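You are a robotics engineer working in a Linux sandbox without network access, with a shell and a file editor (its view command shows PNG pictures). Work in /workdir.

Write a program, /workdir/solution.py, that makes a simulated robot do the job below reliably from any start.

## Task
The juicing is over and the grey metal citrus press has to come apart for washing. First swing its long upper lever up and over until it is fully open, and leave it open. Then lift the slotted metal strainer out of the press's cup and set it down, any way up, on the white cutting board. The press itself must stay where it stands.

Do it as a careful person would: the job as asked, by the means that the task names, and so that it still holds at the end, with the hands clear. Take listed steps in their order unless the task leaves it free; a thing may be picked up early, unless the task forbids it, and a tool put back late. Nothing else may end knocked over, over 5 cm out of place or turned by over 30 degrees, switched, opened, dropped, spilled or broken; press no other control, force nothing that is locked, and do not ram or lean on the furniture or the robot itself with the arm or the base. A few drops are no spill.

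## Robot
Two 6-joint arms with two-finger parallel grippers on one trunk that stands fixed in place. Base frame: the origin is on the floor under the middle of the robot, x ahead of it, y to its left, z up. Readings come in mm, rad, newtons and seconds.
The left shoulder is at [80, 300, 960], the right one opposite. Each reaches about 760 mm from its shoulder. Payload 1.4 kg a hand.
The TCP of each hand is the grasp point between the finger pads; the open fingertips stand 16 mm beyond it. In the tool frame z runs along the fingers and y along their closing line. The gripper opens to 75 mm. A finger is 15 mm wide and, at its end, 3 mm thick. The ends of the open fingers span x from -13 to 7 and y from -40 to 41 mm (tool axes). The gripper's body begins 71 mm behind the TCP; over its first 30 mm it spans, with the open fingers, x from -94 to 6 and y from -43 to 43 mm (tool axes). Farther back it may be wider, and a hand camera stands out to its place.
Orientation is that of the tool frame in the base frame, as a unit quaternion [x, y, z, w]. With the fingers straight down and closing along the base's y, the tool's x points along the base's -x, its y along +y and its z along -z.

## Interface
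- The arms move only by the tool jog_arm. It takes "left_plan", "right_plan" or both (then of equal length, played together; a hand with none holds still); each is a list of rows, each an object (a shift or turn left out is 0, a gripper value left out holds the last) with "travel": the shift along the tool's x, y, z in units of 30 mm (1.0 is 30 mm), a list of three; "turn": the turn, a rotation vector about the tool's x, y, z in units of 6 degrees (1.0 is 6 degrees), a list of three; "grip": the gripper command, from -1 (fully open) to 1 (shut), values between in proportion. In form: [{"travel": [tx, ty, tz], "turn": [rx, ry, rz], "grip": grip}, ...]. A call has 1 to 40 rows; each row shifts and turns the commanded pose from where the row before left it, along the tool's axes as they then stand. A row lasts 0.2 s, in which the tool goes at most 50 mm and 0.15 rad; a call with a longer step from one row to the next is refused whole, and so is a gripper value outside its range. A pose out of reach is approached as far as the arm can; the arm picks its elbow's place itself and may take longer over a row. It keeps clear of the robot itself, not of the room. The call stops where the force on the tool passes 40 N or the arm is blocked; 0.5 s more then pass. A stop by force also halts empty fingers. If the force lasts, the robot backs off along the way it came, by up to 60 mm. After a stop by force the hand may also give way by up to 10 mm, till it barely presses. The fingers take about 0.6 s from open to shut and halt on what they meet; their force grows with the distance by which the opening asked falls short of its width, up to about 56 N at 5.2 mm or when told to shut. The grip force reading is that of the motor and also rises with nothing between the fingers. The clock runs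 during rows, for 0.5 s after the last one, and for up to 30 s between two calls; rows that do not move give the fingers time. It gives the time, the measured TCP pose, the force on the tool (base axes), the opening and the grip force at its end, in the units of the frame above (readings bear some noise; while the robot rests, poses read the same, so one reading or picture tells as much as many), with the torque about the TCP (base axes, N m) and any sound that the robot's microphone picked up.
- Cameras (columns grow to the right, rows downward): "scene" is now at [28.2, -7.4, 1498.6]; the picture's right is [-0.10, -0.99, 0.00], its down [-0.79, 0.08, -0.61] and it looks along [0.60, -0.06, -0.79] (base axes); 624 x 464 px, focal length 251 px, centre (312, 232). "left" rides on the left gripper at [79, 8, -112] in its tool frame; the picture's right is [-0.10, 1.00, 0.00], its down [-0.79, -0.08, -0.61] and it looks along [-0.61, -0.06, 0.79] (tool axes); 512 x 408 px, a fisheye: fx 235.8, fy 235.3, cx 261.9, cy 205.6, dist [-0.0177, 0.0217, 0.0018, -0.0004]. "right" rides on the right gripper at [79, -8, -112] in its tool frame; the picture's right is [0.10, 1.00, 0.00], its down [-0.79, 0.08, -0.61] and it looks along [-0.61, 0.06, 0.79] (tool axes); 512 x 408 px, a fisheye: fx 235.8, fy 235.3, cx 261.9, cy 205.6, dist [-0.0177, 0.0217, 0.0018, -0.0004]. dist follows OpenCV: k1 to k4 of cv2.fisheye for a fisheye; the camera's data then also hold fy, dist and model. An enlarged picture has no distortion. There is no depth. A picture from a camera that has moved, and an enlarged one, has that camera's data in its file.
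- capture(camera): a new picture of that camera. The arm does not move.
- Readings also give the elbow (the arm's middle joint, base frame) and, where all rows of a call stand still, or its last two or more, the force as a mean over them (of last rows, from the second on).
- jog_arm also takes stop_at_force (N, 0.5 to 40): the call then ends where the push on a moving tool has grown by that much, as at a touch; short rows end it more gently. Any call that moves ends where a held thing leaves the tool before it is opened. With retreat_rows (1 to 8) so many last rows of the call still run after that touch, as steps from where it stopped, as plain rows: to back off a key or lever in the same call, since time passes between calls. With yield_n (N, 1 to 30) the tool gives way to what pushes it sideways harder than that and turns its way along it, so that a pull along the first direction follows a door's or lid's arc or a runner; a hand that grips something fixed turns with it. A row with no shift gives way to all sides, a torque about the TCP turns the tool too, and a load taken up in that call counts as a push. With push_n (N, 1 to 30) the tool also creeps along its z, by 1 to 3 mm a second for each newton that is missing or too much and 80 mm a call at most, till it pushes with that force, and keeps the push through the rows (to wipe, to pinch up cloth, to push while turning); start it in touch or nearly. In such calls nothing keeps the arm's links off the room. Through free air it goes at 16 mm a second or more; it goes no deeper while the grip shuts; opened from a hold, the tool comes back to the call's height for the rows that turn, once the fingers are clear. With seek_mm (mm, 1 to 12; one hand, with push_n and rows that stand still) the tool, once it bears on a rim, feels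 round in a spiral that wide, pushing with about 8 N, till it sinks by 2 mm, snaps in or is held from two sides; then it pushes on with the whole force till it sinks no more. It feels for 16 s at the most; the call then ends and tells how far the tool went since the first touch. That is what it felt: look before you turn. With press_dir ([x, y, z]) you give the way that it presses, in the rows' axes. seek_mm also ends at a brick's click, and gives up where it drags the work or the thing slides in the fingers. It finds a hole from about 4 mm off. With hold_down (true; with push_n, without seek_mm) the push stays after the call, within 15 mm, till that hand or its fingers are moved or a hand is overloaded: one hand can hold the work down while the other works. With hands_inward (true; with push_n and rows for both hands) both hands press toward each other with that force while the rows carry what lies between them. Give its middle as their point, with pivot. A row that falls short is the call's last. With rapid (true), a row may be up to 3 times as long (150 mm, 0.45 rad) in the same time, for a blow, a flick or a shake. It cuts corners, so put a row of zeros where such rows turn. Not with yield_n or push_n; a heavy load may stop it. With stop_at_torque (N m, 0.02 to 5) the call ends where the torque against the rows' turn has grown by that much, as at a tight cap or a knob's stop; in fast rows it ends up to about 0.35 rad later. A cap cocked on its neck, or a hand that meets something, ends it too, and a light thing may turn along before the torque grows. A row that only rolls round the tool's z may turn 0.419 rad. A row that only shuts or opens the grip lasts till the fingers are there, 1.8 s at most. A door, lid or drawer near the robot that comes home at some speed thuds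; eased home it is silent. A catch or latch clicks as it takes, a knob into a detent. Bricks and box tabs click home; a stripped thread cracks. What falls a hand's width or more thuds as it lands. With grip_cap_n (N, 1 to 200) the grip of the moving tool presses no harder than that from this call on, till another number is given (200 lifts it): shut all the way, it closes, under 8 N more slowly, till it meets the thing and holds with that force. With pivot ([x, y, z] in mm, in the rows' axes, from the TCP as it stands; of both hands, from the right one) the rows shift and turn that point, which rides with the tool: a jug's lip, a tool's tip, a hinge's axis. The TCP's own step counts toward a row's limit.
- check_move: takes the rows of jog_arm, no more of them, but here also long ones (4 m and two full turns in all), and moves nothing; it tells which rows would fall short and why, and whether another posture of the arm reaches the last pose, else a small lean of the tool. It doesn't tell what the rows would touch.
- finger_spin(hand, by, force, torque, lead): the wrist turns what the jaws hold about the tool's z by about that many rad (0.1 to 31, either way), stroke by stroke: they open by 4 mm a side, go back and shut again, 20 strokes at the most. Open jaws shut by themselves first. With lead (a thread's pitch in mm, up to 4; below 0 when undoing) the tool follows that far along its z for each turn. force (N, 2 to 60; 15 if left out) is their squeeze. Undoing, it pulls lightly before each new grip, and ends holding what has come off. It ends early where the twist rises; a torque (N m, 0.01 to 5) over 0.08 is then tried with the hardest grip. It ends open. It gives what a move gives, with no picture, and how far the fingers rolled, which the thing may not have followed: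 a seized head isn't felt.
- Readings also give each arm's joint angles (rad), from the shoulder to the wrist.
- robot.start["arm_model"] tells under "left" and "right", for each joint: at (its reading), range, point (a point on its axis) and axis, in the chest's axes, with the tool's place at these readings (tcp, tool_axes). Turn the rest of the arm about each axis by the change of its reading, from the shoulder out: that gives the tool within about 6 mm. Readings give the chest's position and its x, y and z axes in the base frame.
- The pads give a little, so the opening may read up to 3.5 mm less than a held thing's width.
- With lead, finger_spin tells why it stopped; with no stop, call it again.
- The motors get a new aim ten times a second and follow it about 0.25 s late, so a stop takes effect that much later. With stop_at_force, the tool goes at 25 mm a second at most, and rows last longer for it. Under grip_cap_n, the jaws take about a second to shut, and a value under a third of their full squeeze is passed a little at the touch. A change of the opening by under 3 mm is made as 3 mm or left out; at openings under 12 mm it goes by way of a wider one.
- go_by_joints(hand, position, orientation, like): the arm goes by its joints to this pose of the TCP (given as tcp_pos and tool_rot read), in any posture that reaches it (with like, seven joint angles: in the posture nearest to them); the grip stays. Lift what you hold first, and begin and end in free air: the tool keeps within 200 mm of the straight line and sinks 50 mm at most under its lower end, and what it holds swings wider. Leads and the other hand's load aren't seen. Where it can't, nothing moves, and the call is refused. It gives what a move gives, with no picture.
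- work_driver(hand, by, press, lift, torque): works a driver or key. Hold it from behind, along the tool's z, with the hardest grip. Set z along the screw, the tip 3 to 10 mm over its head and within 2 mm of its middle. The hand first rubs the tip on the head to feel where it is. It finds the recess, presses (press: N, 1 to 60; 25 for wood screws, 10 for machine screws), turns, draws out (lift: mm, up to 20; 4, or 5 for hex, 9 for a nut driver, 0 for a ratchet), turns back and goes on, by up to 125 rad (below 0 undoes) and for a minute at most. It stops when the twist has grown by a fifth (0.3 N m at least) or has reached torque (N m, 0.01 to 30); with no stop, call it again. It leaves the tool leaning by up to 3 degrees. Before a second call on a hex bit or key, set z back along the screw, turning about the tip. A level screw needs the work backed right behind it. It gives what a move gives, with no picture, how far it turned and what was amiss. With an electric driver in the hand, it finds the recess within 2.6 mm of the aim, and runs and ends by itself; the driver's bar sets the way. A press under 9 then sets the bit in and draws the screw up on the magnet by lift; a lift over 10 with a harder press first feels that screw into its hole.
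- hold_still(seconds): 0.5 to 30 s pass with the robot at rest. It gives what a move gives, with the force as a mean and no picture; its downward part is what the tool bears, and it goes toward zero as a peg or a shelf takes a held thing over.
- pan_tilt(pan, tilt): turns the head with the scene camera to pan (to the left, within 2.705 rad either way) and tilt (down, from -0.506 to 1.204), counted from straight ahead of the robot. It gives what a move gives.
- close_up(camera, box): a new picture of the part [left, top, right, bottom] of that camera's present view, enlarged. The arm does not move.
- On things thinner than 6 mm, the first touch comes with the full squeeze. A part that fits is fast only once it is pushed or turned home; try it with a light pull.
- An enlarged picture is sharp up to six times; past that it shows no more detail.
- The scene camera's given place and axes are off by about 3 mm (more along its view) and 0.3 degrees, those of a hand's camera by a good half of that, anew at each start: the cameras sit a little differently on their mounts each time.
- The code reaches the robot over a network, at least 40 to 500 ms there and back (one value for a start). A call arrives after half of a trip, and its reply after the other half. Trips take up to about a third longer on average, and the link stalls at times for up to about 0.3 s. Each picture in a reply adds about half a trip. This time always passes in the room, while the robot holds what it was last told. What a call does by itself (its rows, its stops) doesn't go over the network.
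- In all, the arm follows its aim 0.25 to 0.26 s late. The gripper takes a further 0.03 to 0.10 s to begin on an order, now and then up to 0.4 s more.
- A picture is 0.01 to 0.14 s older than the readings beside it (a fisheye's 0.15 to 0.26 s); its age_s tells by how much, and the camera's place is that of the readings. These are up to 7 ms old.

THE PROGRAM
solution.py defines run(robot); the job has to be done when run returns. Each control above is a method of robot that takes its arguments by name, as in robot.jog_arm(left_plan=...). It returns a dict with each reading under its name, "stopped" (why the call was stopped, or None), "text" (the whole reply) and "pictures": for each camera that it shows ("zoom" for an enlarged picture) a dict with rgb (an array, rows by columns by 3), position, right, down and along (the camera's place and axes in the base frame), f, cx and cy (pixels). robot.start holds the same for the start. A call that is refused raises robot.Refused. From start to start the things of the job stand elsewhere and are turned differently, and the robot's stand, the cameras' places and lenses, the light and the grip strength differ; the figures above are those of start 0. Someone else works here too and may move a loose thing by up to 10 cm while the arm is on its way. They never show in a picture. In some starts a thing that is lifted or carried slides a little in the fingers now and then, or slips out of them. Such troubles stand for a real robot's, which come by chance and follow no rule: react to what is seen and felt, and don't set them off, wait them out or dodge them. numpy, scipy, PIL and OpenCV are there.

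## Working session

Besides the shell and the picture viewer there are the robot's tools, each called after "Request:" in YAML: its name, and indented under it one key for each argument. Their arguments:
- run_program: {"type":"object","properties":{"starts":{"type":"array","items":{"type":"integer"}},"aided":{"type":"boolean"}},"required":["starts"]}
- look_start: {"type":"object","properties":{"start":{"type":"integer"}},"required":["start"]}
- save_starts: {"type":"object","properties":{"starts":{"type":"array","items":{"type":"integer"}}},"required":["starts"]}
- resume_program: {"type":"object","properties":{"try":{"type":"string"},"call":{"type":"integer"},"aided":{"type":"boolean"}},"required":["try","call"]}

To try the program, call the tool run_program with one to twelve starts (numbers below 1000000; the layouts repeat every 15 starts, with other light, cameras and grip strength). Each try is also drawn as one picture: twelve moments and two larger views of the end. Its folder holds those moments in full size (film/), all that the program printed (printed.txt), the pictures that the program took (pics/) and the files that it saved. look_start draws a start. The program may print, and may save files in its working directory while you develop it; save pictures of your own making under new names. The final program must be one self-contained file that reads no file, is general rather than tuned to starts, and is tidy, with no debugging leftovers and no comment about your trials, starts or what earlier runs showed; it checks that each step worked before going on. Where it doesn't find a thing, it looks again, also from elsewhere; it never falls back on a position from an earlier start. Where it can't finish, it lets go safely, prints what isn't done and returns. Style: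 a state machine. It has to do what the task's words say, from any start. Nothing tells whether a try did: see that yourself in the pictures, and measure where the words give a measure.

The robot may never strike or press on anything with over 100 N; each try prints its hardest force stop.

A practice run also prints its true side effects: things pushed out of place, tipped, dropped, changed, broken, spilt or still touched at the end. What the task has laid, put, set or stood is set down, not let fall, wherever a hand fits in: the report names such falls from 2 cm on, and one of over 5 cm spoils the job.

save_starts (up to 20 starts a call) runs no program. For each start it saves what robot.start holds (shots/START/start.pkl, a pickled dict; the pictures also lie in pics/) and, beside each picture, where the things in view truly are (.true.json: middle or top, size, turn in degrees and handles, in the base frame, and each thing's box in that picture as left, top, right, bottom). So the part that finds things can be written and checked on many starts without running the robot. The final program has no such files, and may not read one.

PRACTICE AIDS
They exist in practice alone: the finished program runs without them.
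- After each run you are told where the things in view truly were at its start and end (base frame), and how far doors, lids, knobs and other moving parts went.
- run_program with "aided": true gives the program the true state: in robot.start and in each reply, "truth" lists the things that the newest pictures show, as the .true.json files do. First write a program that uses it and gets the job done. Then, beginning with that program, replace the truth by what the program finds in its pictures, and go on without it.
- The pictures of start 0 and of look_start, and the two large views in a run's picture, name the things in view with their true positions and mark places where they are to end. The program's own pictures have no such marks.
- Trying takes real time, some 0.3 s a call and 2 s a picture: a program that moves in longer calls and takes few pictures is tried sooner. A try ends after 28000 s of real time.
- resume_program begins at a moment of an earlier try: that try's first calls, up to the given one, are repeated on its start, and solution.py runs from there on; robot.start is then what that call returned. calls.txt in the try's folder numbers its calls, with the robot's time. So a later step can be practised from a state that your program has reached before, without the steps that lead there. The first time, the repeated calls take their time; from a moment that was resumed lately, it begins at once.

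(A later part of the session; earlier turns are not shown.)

View /workdir/pics/a.png

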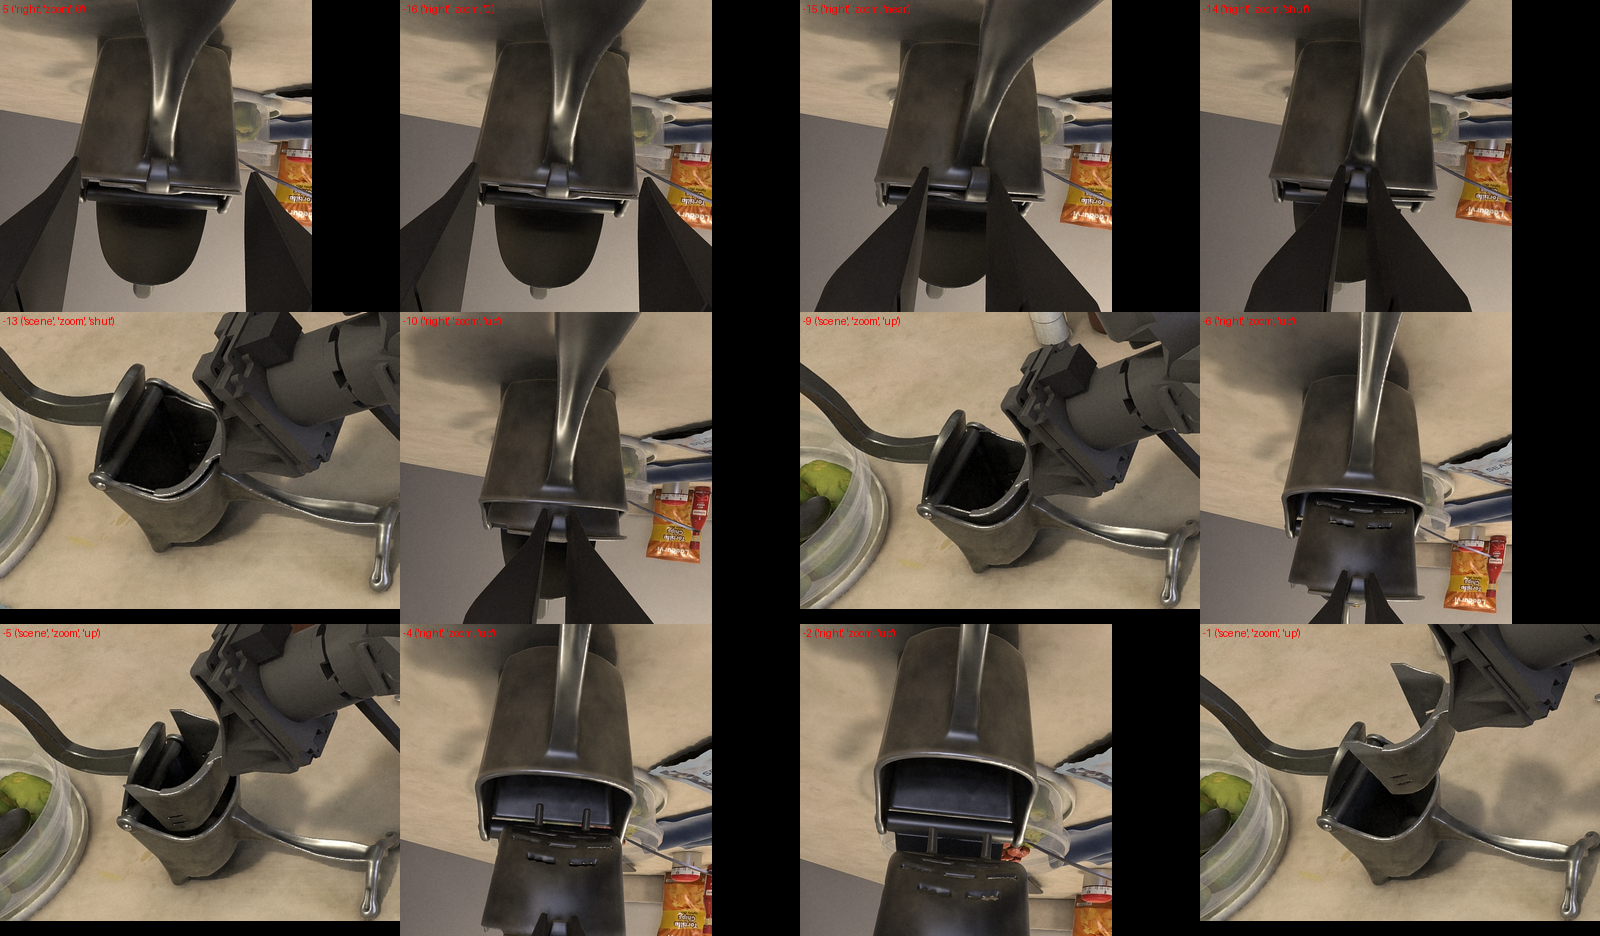

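```bash
cd /workdir; ls; ls dev runs; cat dev/mk.sh; cat dev/c_geom.py dev/c_press.py dev/c_vision.py
```

```text
dev
pics
runs
shots
solution.py
start0
dev:
ba0.py
c_arm.py
c_geom.py
c_press.py
c_vision.py
cams0.pkl
core.py
e2.py
e3.py
e4.py
e5.py
kin.py
lib.py
m1.pkl
m1.py
m2.log
m2.pkl
m2.py
mfit.py
mk.sh
mont.py
rect.py
t1.py
t_press.py
tables.py
x_bot.py

runs:
002_start1
003_start1
004_start1
005_start1
006_start4
007_start1
#!/bin/bash
cd /workdir/dev
(echo "from functools import cached_property"; cat c_geom.py t_press.py c_press.py c_vision.py c_arm.py) > core.py
import cv2
import numpy as np
from scipy.spatial import ConvexHull
from scipy.spatial.transform import Rotation

UP = np.array([0.0, 0.0, 1.0])


# ---------------------------------------------------------------- geometry

def unit(v):
    return np.asarray(v, float) / np.linalg.norm(v)


def pose(place=(0, 0, 0), axes=np.eye(3)):
    T = np.eye(4)
    T[:3, :3], T[:3, 3] = axes, place
    return T


def shift(x, y, z):
    return pose((x, y, z))


def turn(vector, about=(0, 0, 0)):
    """The turn by a rotation vector (rad) about a point."""
    R = cv2.Rodrigues(np.asarray(vector, float))[0]
    return pose(about - R @ about, R)


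def spin(axis, degrees, about=(0, 0, 0)):
    return turn(np.radians(degrees) * np.eye(3)["xyz".index(axis)], about)


def inv(T):
    return pose(-T[:3, :3].T @ T[:3, 3], T[:3, :3].T)


def apply(T, points):
    return np.asarray(points, float) @ T[:3, :3].T + T[:3, 3]


def rotvec(R):
    return Rotation.from_matrix(R).as_rotvec()


def heading(v):
    return float(np.degrees(np.arctan2(v[1], v[0])))


def pointing(place, azimuth, dip):
    """A tool pose with level jaws, the camera beneath, that points along azimuth and dips."""
    return pose(place) @ spin("z", azimuth) @ spin("y", 90 + dip)


def blend(A, B, share):
    R = A[:3, :3] @ turn(share * rotvec(A[:3, :3].T @ B[:3, :3]))[:3, :3]
    return pose(A[:3, 3] + share * (B[:3, 3] - A[:3, 3]), R)


def apart(A, B):
    """Distance (mm) and angle (degrees) between two poses."""
    angle = np.linalg.norm(rotvec(A[:3, :3].T @ B[:3, :3]))
    return float(np.linalg.norm(A[:3, 3] - B[:3, 3])), float(np.degrees(angle))


# ---------------------------------------------------------------- shapes
# A shape is a list of convex parts. A part is the hull of some ellipsoids, each given as
# (x, y, z, rx, ry, rz) in mm, and everything is mirrored in the plane y = 0.

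def unit_ball():
    k = np.arange(130) + 0.5
    h, phi = 1 - 2 * k / len(k), np.pi * (1 + 5 ** 0.5) * k
    t = np.linspace(0, 2 * np.pi, 40, endpoint=False)
    ring = np.c_[np.cos(t), np.sin(t), 0 * t]
    spiral = np.c_[np.sqrt(1 - h * h) * np.cos(phi), h, np.sqrt(1 - h * h) * np.sin(phi)]
    return np.vstack([spiral] + [np.roll(ring, i, axis=1) for i in range(3)])


def solid(nodes, pair=False):
    """One hull across the mirror plane or, as a pair, one on either side of it."""
    half = np.vstack([np.array(n[:3]) + unit_ball() * n[3:] for n in nodes])
    halves = [half, half * [1, -1, 1]]
    return [p[ConvexHull(p).vertices] for p in (halves if pair else [np.vstack(halves)])]


def chain(nodes, pair=False):
    return [p for i in range(len(nodes) - 1) for p in solid(nodes[i:i + 2], pair)]


def placed(T, shape):
    return [apply(T, part) for part in shape]



HINGE = (0, 0, 92)
FULL_SWING = 143
BODY = (solid(CUP) + solid(CHEEK, pair=True) + solid(ROLLER) + solid(LEG, pair=True) + chain(HANDLE)
        + chain(ARCH, pair=True) + solid(TOE, pair=True))
SHUT_LEVER = chain(LEVER) + placed(spin("y", 163, HINGE), solid(PLATE))
HOOK = chain(TAB)


def lever_at(swing):
    return placed(spin("y", -swing, HINGE), SHUT_LEVER)


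# ---------------------------------------------------------------- pictures

class View:
    """A pinhole picture with its camera, and the fitting of shapes to the edges in it."""

    def __init__(self, picture, mount=np.eye(4)):
        self.rgb = np.asarray(picture["rgb"])
        self.size = np.array(self.rgb.shape[1::-1])
        self.f, self.middle = picture["f"], np.array([picture["cx"], picture["cy"]])
        axes = Rotation.from_matrix(np.c_[picture["right"], picture["down"], picture["along"]])
        self.pose = pose(picture["position"], axes.as_matrix()) @ mount
        self.hidden = np.zeros(self.rgb.shape[:2], bool)

    def project(self, points):
        p = apply(inv(self.pose), points)
        return self.middle + self.f * p[..., :2] / np.maximum(p[..., 2:], 1e-3)

    def on_level(self, pixels, height):
        """The points at this height that the pixels show."""
        flat = (np.asarray(pixels, float) - self.middle) / self.f
        rays = np.concatenate([flat, np.ones_like(flat[..., :1])], -1) @ self.pose[:3, :3].T
        eye = self.pose[:3, 3]
        return eye + rays * ((height - eye[2]) / np.minimum(rays[..., 2:], -1e-3))

    def in_front(self, shape):
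        return [p for p in shape if ((p - self.pose[:3, 3]) @ self.pose[:3, 2]).min() > 15]

    def mask(self, shape):
        mask = np.zeros(self.rgb.shape[:2], np.uint8)
        for part in self.in_front(shape):
            hull = cv2.convexHull(self.project(part).astype(np.float32))
            cv2.fillConvexPoly(mask, np.round((hull - 0.5) * 16).astype(np.int32), 1, shift=4)
        return mask > 0

    def hide(self, shape, margin=5):
        grown = cv2.dilate(self.mask(shape).astype(np.uint8), np.ones((2 * margin + 1,) * 2))
        self.hidden |= grown > 0

    def outline(self, shape, step):
        """Points on the shape's visible silhouette, with their outward normals in the picture."""
        points, normals = [np.zeros((0, 3))], [np.zeros((0, 2))]
        for part in self.in_front(shape):
            uv = self.project(part)
            a = cv2.convexHull(uv.astype(np.float32), returnPoints=False)[:, 0]
            b = np.roll(a, -1)
            side = uv[b] - uv[a]
            length = np.linalg.norm(side, axis=1) + 1e-9
            run = np.r_[0, np.cumsum(length)]
            at = np.arange(step / 2, min(run[-1], 5000), step)
            i = np.searchsorted(run, at) - 1
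            share = ((at - run[i]) / length[i])[:, None]
            points.append(part[a[i]] * (1 - share) + part[b[i]] * share)
            normals.append(np.c_[side[i, 1], -side[i, 0]] / length[i, None])
        points, normals = np.vstack(points), np.vstack(normals)
        uv, covered = self.project(points), self.mask(shape) | self.hidden
        keep = (uv > 3).all(1) & (uv < self.size - 3).all(1)
        for reach in (1.5, 4):
            q = np.clip(uv + normals * reach, 0, self.size - 1).astype(int)
            keep &= ~covered[q[:, 1], q[:, 0]]
        return points[keep], normals[keep]

    @cached_property
    def tone(self):
        """Brightness with a little of the warm tint that sets the counter off from metal."""
        root = np.sqrt(self.rgb.astype(np.float32) + 4)
        root /= np.percentile(root.reshape(-1, 3), 75, axis=0).astype(np.float32)
        return cv2.GaussianBlur(root @ np.float32([1, 0.5, -0.5]), (0, 0), 0.8)

    @cached_property
    def edge_distance(self):
        """For each of 16 gradient directions, every pixel's distance to such an edge."""
        gx, gy = (cv2.Sobel(self.tone, cv2.CV_32F, *d) * 500 for d in ((1, 0), (0, 1)))
        edge = cv2.Canny(gx.astype(np.int16), gy.astype(np.int16), 48, 88, L2gradient=True) > 0
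        angle = np.arctan2(gy, gx)
        masks = [edge & (np.cos(angle - k * np.pi / 8) > 0.946) for k in range(16)]
        return np.array([cv2.distanceTransform((~m).astype(np.uint8), cv2.DIST_L2, 3) for m in masks])

    def agreement(self, uv, normals, reach):
        """How well outlines (the last axes) lie on edges; a bright inside counts half."""
        k = np.round(np.arctan2(normals[..., 1], normals[..., 0]) * 8 / np.pi).astype(int)
        x, y = (np.clip(uv[..., i], 0, self.size[i] - 1).astype(int) for i in range(2))
        dark = 1 - self.edge_distance[k % 16, y, x] / reach
        bright = 1 - self.edge_distance[(k + 8) % 16, y, x] / reach
        return np.maximum(np.maximum(dark, bright / 2), 0).mean(-1)

    def edge_offsets(self, uv, normals, reach):
        """Distance along each normal to the likeliest edge, and that edge's strength."""
        s = np.arange(-reach - 1, reach + 1.01, 0.5)
        profile = 0
        for k in (-1.5, 0, 1.5):
            start = uv + k * np.c_[-normals[:, 1], normals[:, 0]] - 0.5
            q = (start[:, None] + normals[:, None] * s[:, None]).astype(np.float32)
            profile = profile + cv2.remap(self.tone, q, None, cv2.INTER_LINEAR,
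                                          borderMode=cv2.BORDER_REPLICATE) / 3
        rise, s = profile[:, 4:] - profile[:, :-4], s[2:-2]
        rise = np.maximum(rise, -rise / 2)
        i = np.clip((rise * np.exp(-(s / reach) ** 2)).argmax(1), 1, len(s) - 2)
        a, b, c = (rise[np.arange(len(i)), i + k] for k in (-1, 0, 1))
        return s[i] + np.clip((a - c) / np.minimum(a - 2 * b + c, -1e-6), -2, 2) / 4, b

    def flow(self, points, frame):
        """How far each point moves in the picture per shift along and turn about a frame's axes."""
        p = apply(inv(self.pose), points)
        axes = self.pose[:3, :3].T
        by_shift = (axes[:2] - (p[:, :2] / p[:, 2:])[..., None] * axes[2]) * (self.f / p[:, 2, None, None])
        by_turn = np.cross((points - frame[:3, 3])[:, None], by_shift)
        return np.concatenate([by_shift @ frame[:3, :3], by_turn @ frame[:3, :3]], -1)

    def score(self, shape):
        """The share of the shape's outline that lies on an edge."""
        points, normals = self.outline(shape, 4)
        if len(points) < 20:
            return 0.0
        offset, strength = self.edge_offsets(self.project(points), normals, 4)
        return float(np.mean(np.exp(-(offset / 1.5) ** 2) * np.clip(strength / 0.04, 0, 1)))

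    def fit(self, shape, guess, frame, spread):
        """The pose of a shape near a guess, and its score.

        spread tells how far the guess may be off along (mm) and about (degrees) the frame's axes.
        """
        spread = np.r_[spread[:3], np.radians(spread[3:])]

        def moved(change):
            return frame @ pose(change[:3]) @ turn(change[3:]) @ inv(frame) @ guess

        def merit(change):
            return self.score(placed(moved(change), shape)) - 0.003 * np.sum((change / spread) ** 2)

        change = np.zeros(6)
        for reaches in ((14, 10, 7, 5), (6, 4, 3, 2)):
            points, normals = self.outline(placed(moved(change), shape), 9)
            if len(points) < 12:
                return guess, 0.0
            rivals = self.search(points, normals, frame, change, spread, reaches)
            change = max((self.settle(shape, moved, frame, c, spread) for c in rivals), key=merit)
        return moved(change), self.score(placed(moved(change), shape))

    def search(self, points, normals, frame, start, spread, reaches):
        """Anneals a swarm of pose changes on the edge maps; gives the best few that differ."""
        random = np.random.default_rng(0)
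        uv, flow = self.project(points), self.flow(points, frame)
        motion = np.einsum("nij,nik->jk", flow, flow) / len(points)

        def steps(pixels, count):
            cover = np.linalg.inv(motion * 6 / pixels ** 2 + np.diag(1 / spread ** 2))
            return random.normal(size=(count, 6)) @ np.linalg.cholesky(cover).T

        swarm = start + steps(reaches[0] ** 2 / 1.5, 5000) * 1.3
        for reach in reaches:
            merit = self.agreement(uv + np.einsum("nij,kj->kni", flow, swarm - start), normals, reach)
            best = swarm[np.argsort(0.004 * ((swarm / spread) ** 2).sum(1) - merit)[:40]]
            swarm = np.vstack([best, np.repeat(best, 35, 0) + steps(0.7 * reach, 1400)])
        rivals = []
        for change in best:
            if len(rivals) < 3 and all((change - c) @ motion @ (change - c) > 12 for c in rivals):
                rivals.append(change)
        return rivals

    def settle(self, shape, moved, frame, change, spread):
        """Draws the outline onto the nearest edges by robust least squares."""
        for reach in (8, 6, 4, 3):
            points, normals = self.outline(placed(moved(change), shape), 5)
            if len(points) < 12:
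                break
            offset, strength = self.edge_offsets(self.project(points), normals, reach)
            slope = np.einsum("ni,nij->nj", normals, self.flow(points, frame))
            step = np.zeros(6)
            for _ in range(6):
                miss = (offset - slope @ step) * 3 / reach
                weight = np.clip(strength / 0.08, 0, 1) ** 2 / (1 + miss ** 2) ** 2 / 4
                step = np.linalg.solve(slope.T @ (slope * weight[:, None]) + np.diag(1 / spread ** 2),
                                       slope.T @ (weight * offset) - change / spread ** 2)
            change = change + step
        return change
```

```bash
cd /workdir/dev; cat t_press.py c_arm.py x_bot.py e5.py e2.py
```

```text
CUP = [
    (6.1, 32.5, 10, 2.7, 4.9, 2.8), (27.9, 18.1, 18.5, 19.6, 17.4, 12.3),
    (30.5, 2.1, 25.7, 24.4, 20, 14.1), (33.5, 16.8, 48.1, 21.6, 22, 10), (36, 2, 48, 23, 20, 10),
    (36.5, 20.1, 78.2, 24.4, 25.2, 1.9), (40.4, 2.3, 79.4, 25.4, 25.1, 1.9),
    (1, 38.6, 78.5, 2.2, 3.1, 3.4)]
CHEEK = [
    (0, 43.3, 92, 8.6, 1.9, 7.1), (22.9, 40.2, 79.2, 4.6, 0.8, 4.9),
    (2.4, 38.9, 53.6, 3.3, 2.7, 4.1)]
ROLLER = [
    (0, 38.2, 92, 6.7, 2, 6), (5.5, 35.8, 94.7, 5.1, 2, 5.6)]
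LEG = [
    (9, 33.9, 2.6, 7, 5.8, 3), (8.9, 34, 15, 6.5, 4.7, 4.2)]
HANDLE = [
    (59.5, 2.5, 51.8, 4.5, 3.3, 20.7), (72.2, 2.5, 46.5, 4.6, 3, 12),
    (87.6, 2.3, 40.8, 5, 3.2, 6.8), (106.3, 3, 35.4, 6, 1.8, 4.1),
    (130.4, 4.8, 31.1, 5.2, 3.7, 4.8), (153.7, 5.8, 31.6, 5.8, 3.8, 4.9),
    (172, 4.2, 32.8, 4, 3.5, 3.6)]
ARCH = [
    (178.5, 2.9, 31.6, 5.7, 6.5, 6.7), (180.1, 14.7, 27.7, 5.4, 6.4, 4.4),
    (180.8, 24.8, 19.1, 5.1, 5.2, 4.7), (181, 33.3, 11, 5.8, 5, 5)]
TOE = [
    (182, 37.9, 6.5, 9, 9.7, 6.5)]
TAB = [
    (62.6, 5.8, 81.5, 1.2, 1.6, 2.3), (71.3, 4.1, 81, 1.9, 1, 0.7),
    (77.1, 4.7, 75.9, 0.7, 1.1, 0.6), (77.2, 3.1, 68.7, 1.2, 0.7, 1.6)]
LEVER = [
    (20.9, 4.2, 83, 10.7, 2.2, 10.8), (38.6, 4.6, 102.6, 8.8, 1.6, 10.5),
    (52, 4.7, 111.1, 10, 1, 10.5), (64.2, 5, 114.5, 11.3, 0.6, 9.7),
    (76.1, 4.6, 110.1, 8.8, 1.8, 9.4), (92.4, 5.1, 95, 7.6, 2.3, 7.7),
    (105.7, 5.4, 85.6, 7.3, 3, 5.9), (124.7, 6.2, 79.7, 5.8, 3.3, 5.1),
    (151.3, 7.8, 75.6, 5.8, 3.2, 4.6), (168, 7.4, 73.6, 5.2, 3, 4.4),
    (182.5, 3.2, 72.5, 3.6, 4, 3.9)]
PLATE = [
    (-7.2, 34.7, 99.8, 2.5, 2.6, 3.3), (-4.6, 1.6, 123.5, 3.1, 29.9, 28)]


# ---------------------------------------------------------------- arms

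class Kinematics:
    JOINTS = [0, 1, 3, 4, 5, 6]

    def __init__(self, model, chest):
        self.zero, self.range = (np.array(model[k])[self.JOINTS] for k in ("at", "range"))
        self.points = np.array(model["point"])[self.JOINTS] + chest
        self.axes = np.array([unit(model["axis"][j]) for j in self.JOINTS])
        axes = Rotation.from_matrix(np.array(model["tool_axes"]).T).as_matrix()
        self.tool = pose(np.array(model["tcp"]) + chest, axes)

    def forward(self, angles):
        """The tool's pose, and the point and the axis of each joint."""
        T, points, axes = np.eye(4), [], []
        for point, axis, angle in zip(self.points, self.axes, angles - self.zero):
            points.append(apply(T, point))
            axes.append(T[:3, :3] @ axis)
            T = T @ turn(axis * angle, point)
        return T @ self.tool, np.array(points), np.array(axes)

    def solve(self, goal, angles, margin=0.08):
        """Joint angles for a tool pose, well within the joints' ranges, or None."""
        low, high = self.range[:, 0] + margin + [0, 0, 0.2, 0, 0, 0], self.range[:, 1] - margin
        for _ in range(30):
            T, points, axes = self.forward(angles)
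            miss = np.r_[goal[:3, 3] - T[:3, 3], 200 * rotvec(goal[:3, :3] @ T[:3, :3].T)]
            if np.linalg.norm(miss) < 0.5:
                return angles
            J = np.r_[np.cross(axes, T[:3, 3] - points).T, 200 * axes.T]
            step = np.linalg.solve(J.T @ J + 100 * np.eye(6), J.T @ miss)
            angles = np.clip(angles + step * min(1, 0.4 / np.abs(step).max()), low, high)
        return None

import pickle
np.set_printoptions(suppress=True,precision=1,linewidth=200)
CAM_AT={'left':np.array([79,8,-112.]),'right':np.array([79,-8,-112.])}
def cam_axes(h):
    s=1 if h=='left' else -1
    return np.array([[-0.10*s,1,0],[-0.79,-0.08*s,-0.61],[-0.61,-0.06*s,0.79]])
FINGER=[(-4,1.5,15,1,1.5,1),(4,1.5,15,1,1.5,1),(-27,5,-10,1,5,1),(6,5,-10,1,5,1),(-65,12,-45,1,12,1),(7,12,-45,1,12,1)]
def fingers(gap):
    return solid([(n[0],n[1]+gap/2,*n[2:]) for n in FINGER],pair=True)
class Bot:
    def __init__(s,robot):
        s.robot=robot; s.r=robot.start; s.log=[]; s.cmd={h:s.pose(h) for h in ('left','right')}
    def pose(s,h): return pose(s.r[h+'_tcp_pos'],Rotation.from_quat(s.r[h+'_tool_rot']).as_matrix())
    def path(s,h,wps,gap=None,step=30,astep=7,still=0,quiet=False,**kw):
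        A=s.cmd[h]; rows=[]
        for B in wps:
            d,an=apart(A,B); n=int(max(1,np.ceil(d/step),np.ceil(an/astep))); L=A
            for k in range(1,n+1):
                N=blend(A,B,k/n); D=inv(L)@N; L=N
                rows.append(dict(travel=list(D[:3,3]/30),turn=list(np.degrees(rotvec(D[:3,:3]))/6)))
            A=B
        rows+=[dict(travel=[0,0,0]) for _ in range(still)]
        if gap is not None:
            rows=rows or [{}]; rows[0]['grip']=float(np.clip(1-2*gap/75,-1,1))
        bad=False
        for i in range(0,len(rows),40):
            s.r=s.robot.jog_arm(**{h+'_plan':rows[i:i+40]},**kw)
            if s.r['stopped'] or 'out of reach' in s.r['text']:
                bad=True; print([l for l in s.r['text'].split('\n') if 'reach' in l or 'stop' in l]); break
        M=s.pose(h)
        if not quiet: print('%.1f'%s.r['time'],h,M[:3,3],'err',M[:3,3]-A[:3,3],np.degrees(rotvec(M[:3,:3]@A[:3,:3].T)),s.r['stopped'],'F',s.r[h+'_wrist_force'],'gap',s.r[h+'_finger_gap'],s.r[h+'_gripper_force'],[l for l in s.r['text'].split('\n') if 'sound' in l or 'heard' in l])
        s.cmd[h]=M if bad else A
        return not bad
    def go(s,h,T,**kw): return s.path(h,[T],**kw)
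    def keep(s,r,name,tag):
        d={k:v for k,v in {**s.r,**r}.items() if k not in('pictures','text')}
        d['pic']=r['pictures'][name]; d['tag']=tag; s.log.append(d); return d['pic']
    def snap(s,cam,tag=''): return s.keep(s.robot.capture(camera=cam),cam,(cam,'full',tag))
    def zoom(s,cam,box,tag=''): return s.keep(s.robot.close_up(camera=cam,box=[int(v) for v in box]),'zoom',(cam,'zoom',tag))
    def scene_zoom(s,P,half=52,tag=''):
        if not hasattr(s,'sc'): s.sc=View(s.snap('scene'))
        m=s.sc.project(P)
        return s.zoom('scene',[m[0]-half,m[1]-half*.744,m[0]+half,m[1]+half*.744],tag)
    def hand_zoom(s,h,pts,tag='',pad=15):
        d=(apply(inv(s.pose(h)),pts)-CAM_AT[h])@cam_axes(h).T
        r=np.hypot(d[:,0],d[:,1]); th=np.arctan2(r,d[:,2])
        uv=np.array([261.9,205.6])+235.6*d[:,:2]*(th/r)[:,None]
        lo=np.clip(uv.min(0)-pad,[60,20],[400,300]); hi=np.clip(uv.max(0)+pad,100,[460,390])
        return s.zoom(h,[*lo,*hi],tag)
    def save(s): pickle.dump(s.log,open('log.pkl','wb'))
    def tr(s,*names):
        print([{k:v for k,v in t.items() if k in('name','centre','yaw','tilt','now','foot_top_z','size')} for t in s.log[-1].get('truth',[]) if any(n in t['name'] for n in names)])
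def run(robot):
    b=Bot(robot); h='right'
    shape=BODY+HOOK+lever_at(143)
    P=pose((550,112,910))@spin('z',243)
    V=View(b.scene_zoom(apply(P,[50,0,70]),70,'open'))
    P,s=V.fit(shape,P,P,(8,8,3,.3,.3,3)); print('scene',P[:3,3],heading(P[:3,0]),s)
    G=pointing((70.5,0,74),180,27)@shift(0,0,-16)
    def look(P,tag):
        V=View(b.hand_zoom(h,apply(P,[[0,45,100],[0,-45,100],[10,40,0],[10,-40,0],[15,0,150],[120,0,30]]),tag))
        V.hide(placed(b.pose(h),fingers(b.r[h+'_finger_gap'])))
        P2,s=V.fit(shape,P,b.pose(h),(6,6,6,3,3,3))
        print(' look',tag,apply(P2,[72,0,76]),np.degrees(rotvec(P2[:3,:3]@P[:3,:3].T)),'%.2f'%s,'tip at',apply(inv(P2)@b.pose(h),[0,0,16]))
        return P2
    b.go(h,pointing((350,-200,1120),30,35))
    b.go(h,P@G@shift(0,0,-70),still=1); P=look(P,'70')
    b.go(h,P@G@shift(0,0,-25),step=15,still=1); P=look(P,'25')
    b.go(h,b.cmd[h]@inv(b.pose(h))@P@G@shift(0,0,-8),step=8,still=1); P=look(P,'8')
    for k in range(4):
        b.go(h,b.cmd[h]@inv(b.pose(h))@P@G,step=5,still=1); P=look(P,'0')
        if apart(b.pose(h),P@G)[0]<1: break
    b.path(h,[],gap=24,still=2); P=look(P,'near')
    b.path(h,[],gap=0,still=3,grip_cap_n=200); look(P,'shut')
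    b.scene_zoom(apply(P,[50,0,70]),52,'shut'); b.tr('press','strainer')
    for du,dz in ((0,10),(1,20),(3,20),(5,20),(6,25),(30,20)):
        b.go(h,pose(P[:3,:3]@[du,0,dz])@b.cmd[h],step=8,still=1)
        look(P,'up'); b.scene_zoom(apply(P,[50,0,110]),60,'up'); b.tr('press','strainer')
    b.save()
def run(robot):
    b=Bot(robot)
    lev=truth(robot.start,'citrus press lever')
    piv=np.array(lev['pivot']); yaw=np.radians(63); u=-np.array([np.cos(yaw),np.sin(yaw),0]); a=np.cross(UP,u)
    print(a,lev['axis'])
    for h in ('left','right'):
        p,R=b.cmd[h]
        if p[2]<1020: b.go(h,[p[0],p[1],1020],R)
    def fork(deg,back=0,r=148):
        t=np.radians(deg)
        rad=u*np.cos(t)+UP*np.sin(t)
        R=np.c_[-rad,np.cross(a,-rad),a]
        return piv+rad*r+a*(8-back),R
    Rl=frame(a*1+[0,0,-0.6],-u)
    b.go('left',[380,200,1100],Rl)
    p,R=fork(-7,70)
    b.go('left',p+[0,0,60],R,gap=32)
    b.go('left',p,R)
    b.scene_zoom(piv+u*90,70,'pre'); b.snap('left','pre')
    b.go('left',*fork(-7,30),step=15)
    b.scene_zoom(piv+u*120,52,'pre2'); b.snap('left','pre2')
    b.go('left',*fork(-7,0),step=10)
    b.scene_zoom(piv+u*120,52,'in'); b.snap('left','in')
    b.path('left',[],gap=20,still=2)
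    prev=-7
    for deg in (10,40,70,100,120,130,137):
        b.path('left',[fork(d) for d in np.linspace(prev,deg,int((deg-prev)/4)+2)[1:]])
        prev=deg
        b.scene_zoom(piv+u*30+[0,0,30],75,str(deg)); 
        print([t for t in b.log[-1]['truth'] if 'press' in t['name']])
    b.snap('left','end')
    b.path('left',[],gap=36,still=2)
    b.go('left',*fork(137,60),step=15)
    b.scene_zoom(piv+u*30+[0,0,30],75,'out')
    print([t for t in b.log[-1]['truth'] if 'press' in t['name']])
    b.go('left',[330,330,1150],frame([1,0,-0.3],[0,1,0]))
    b.scene_zoom(piv+u*50+[0,0,-20],52,'open')
    b.save()
```

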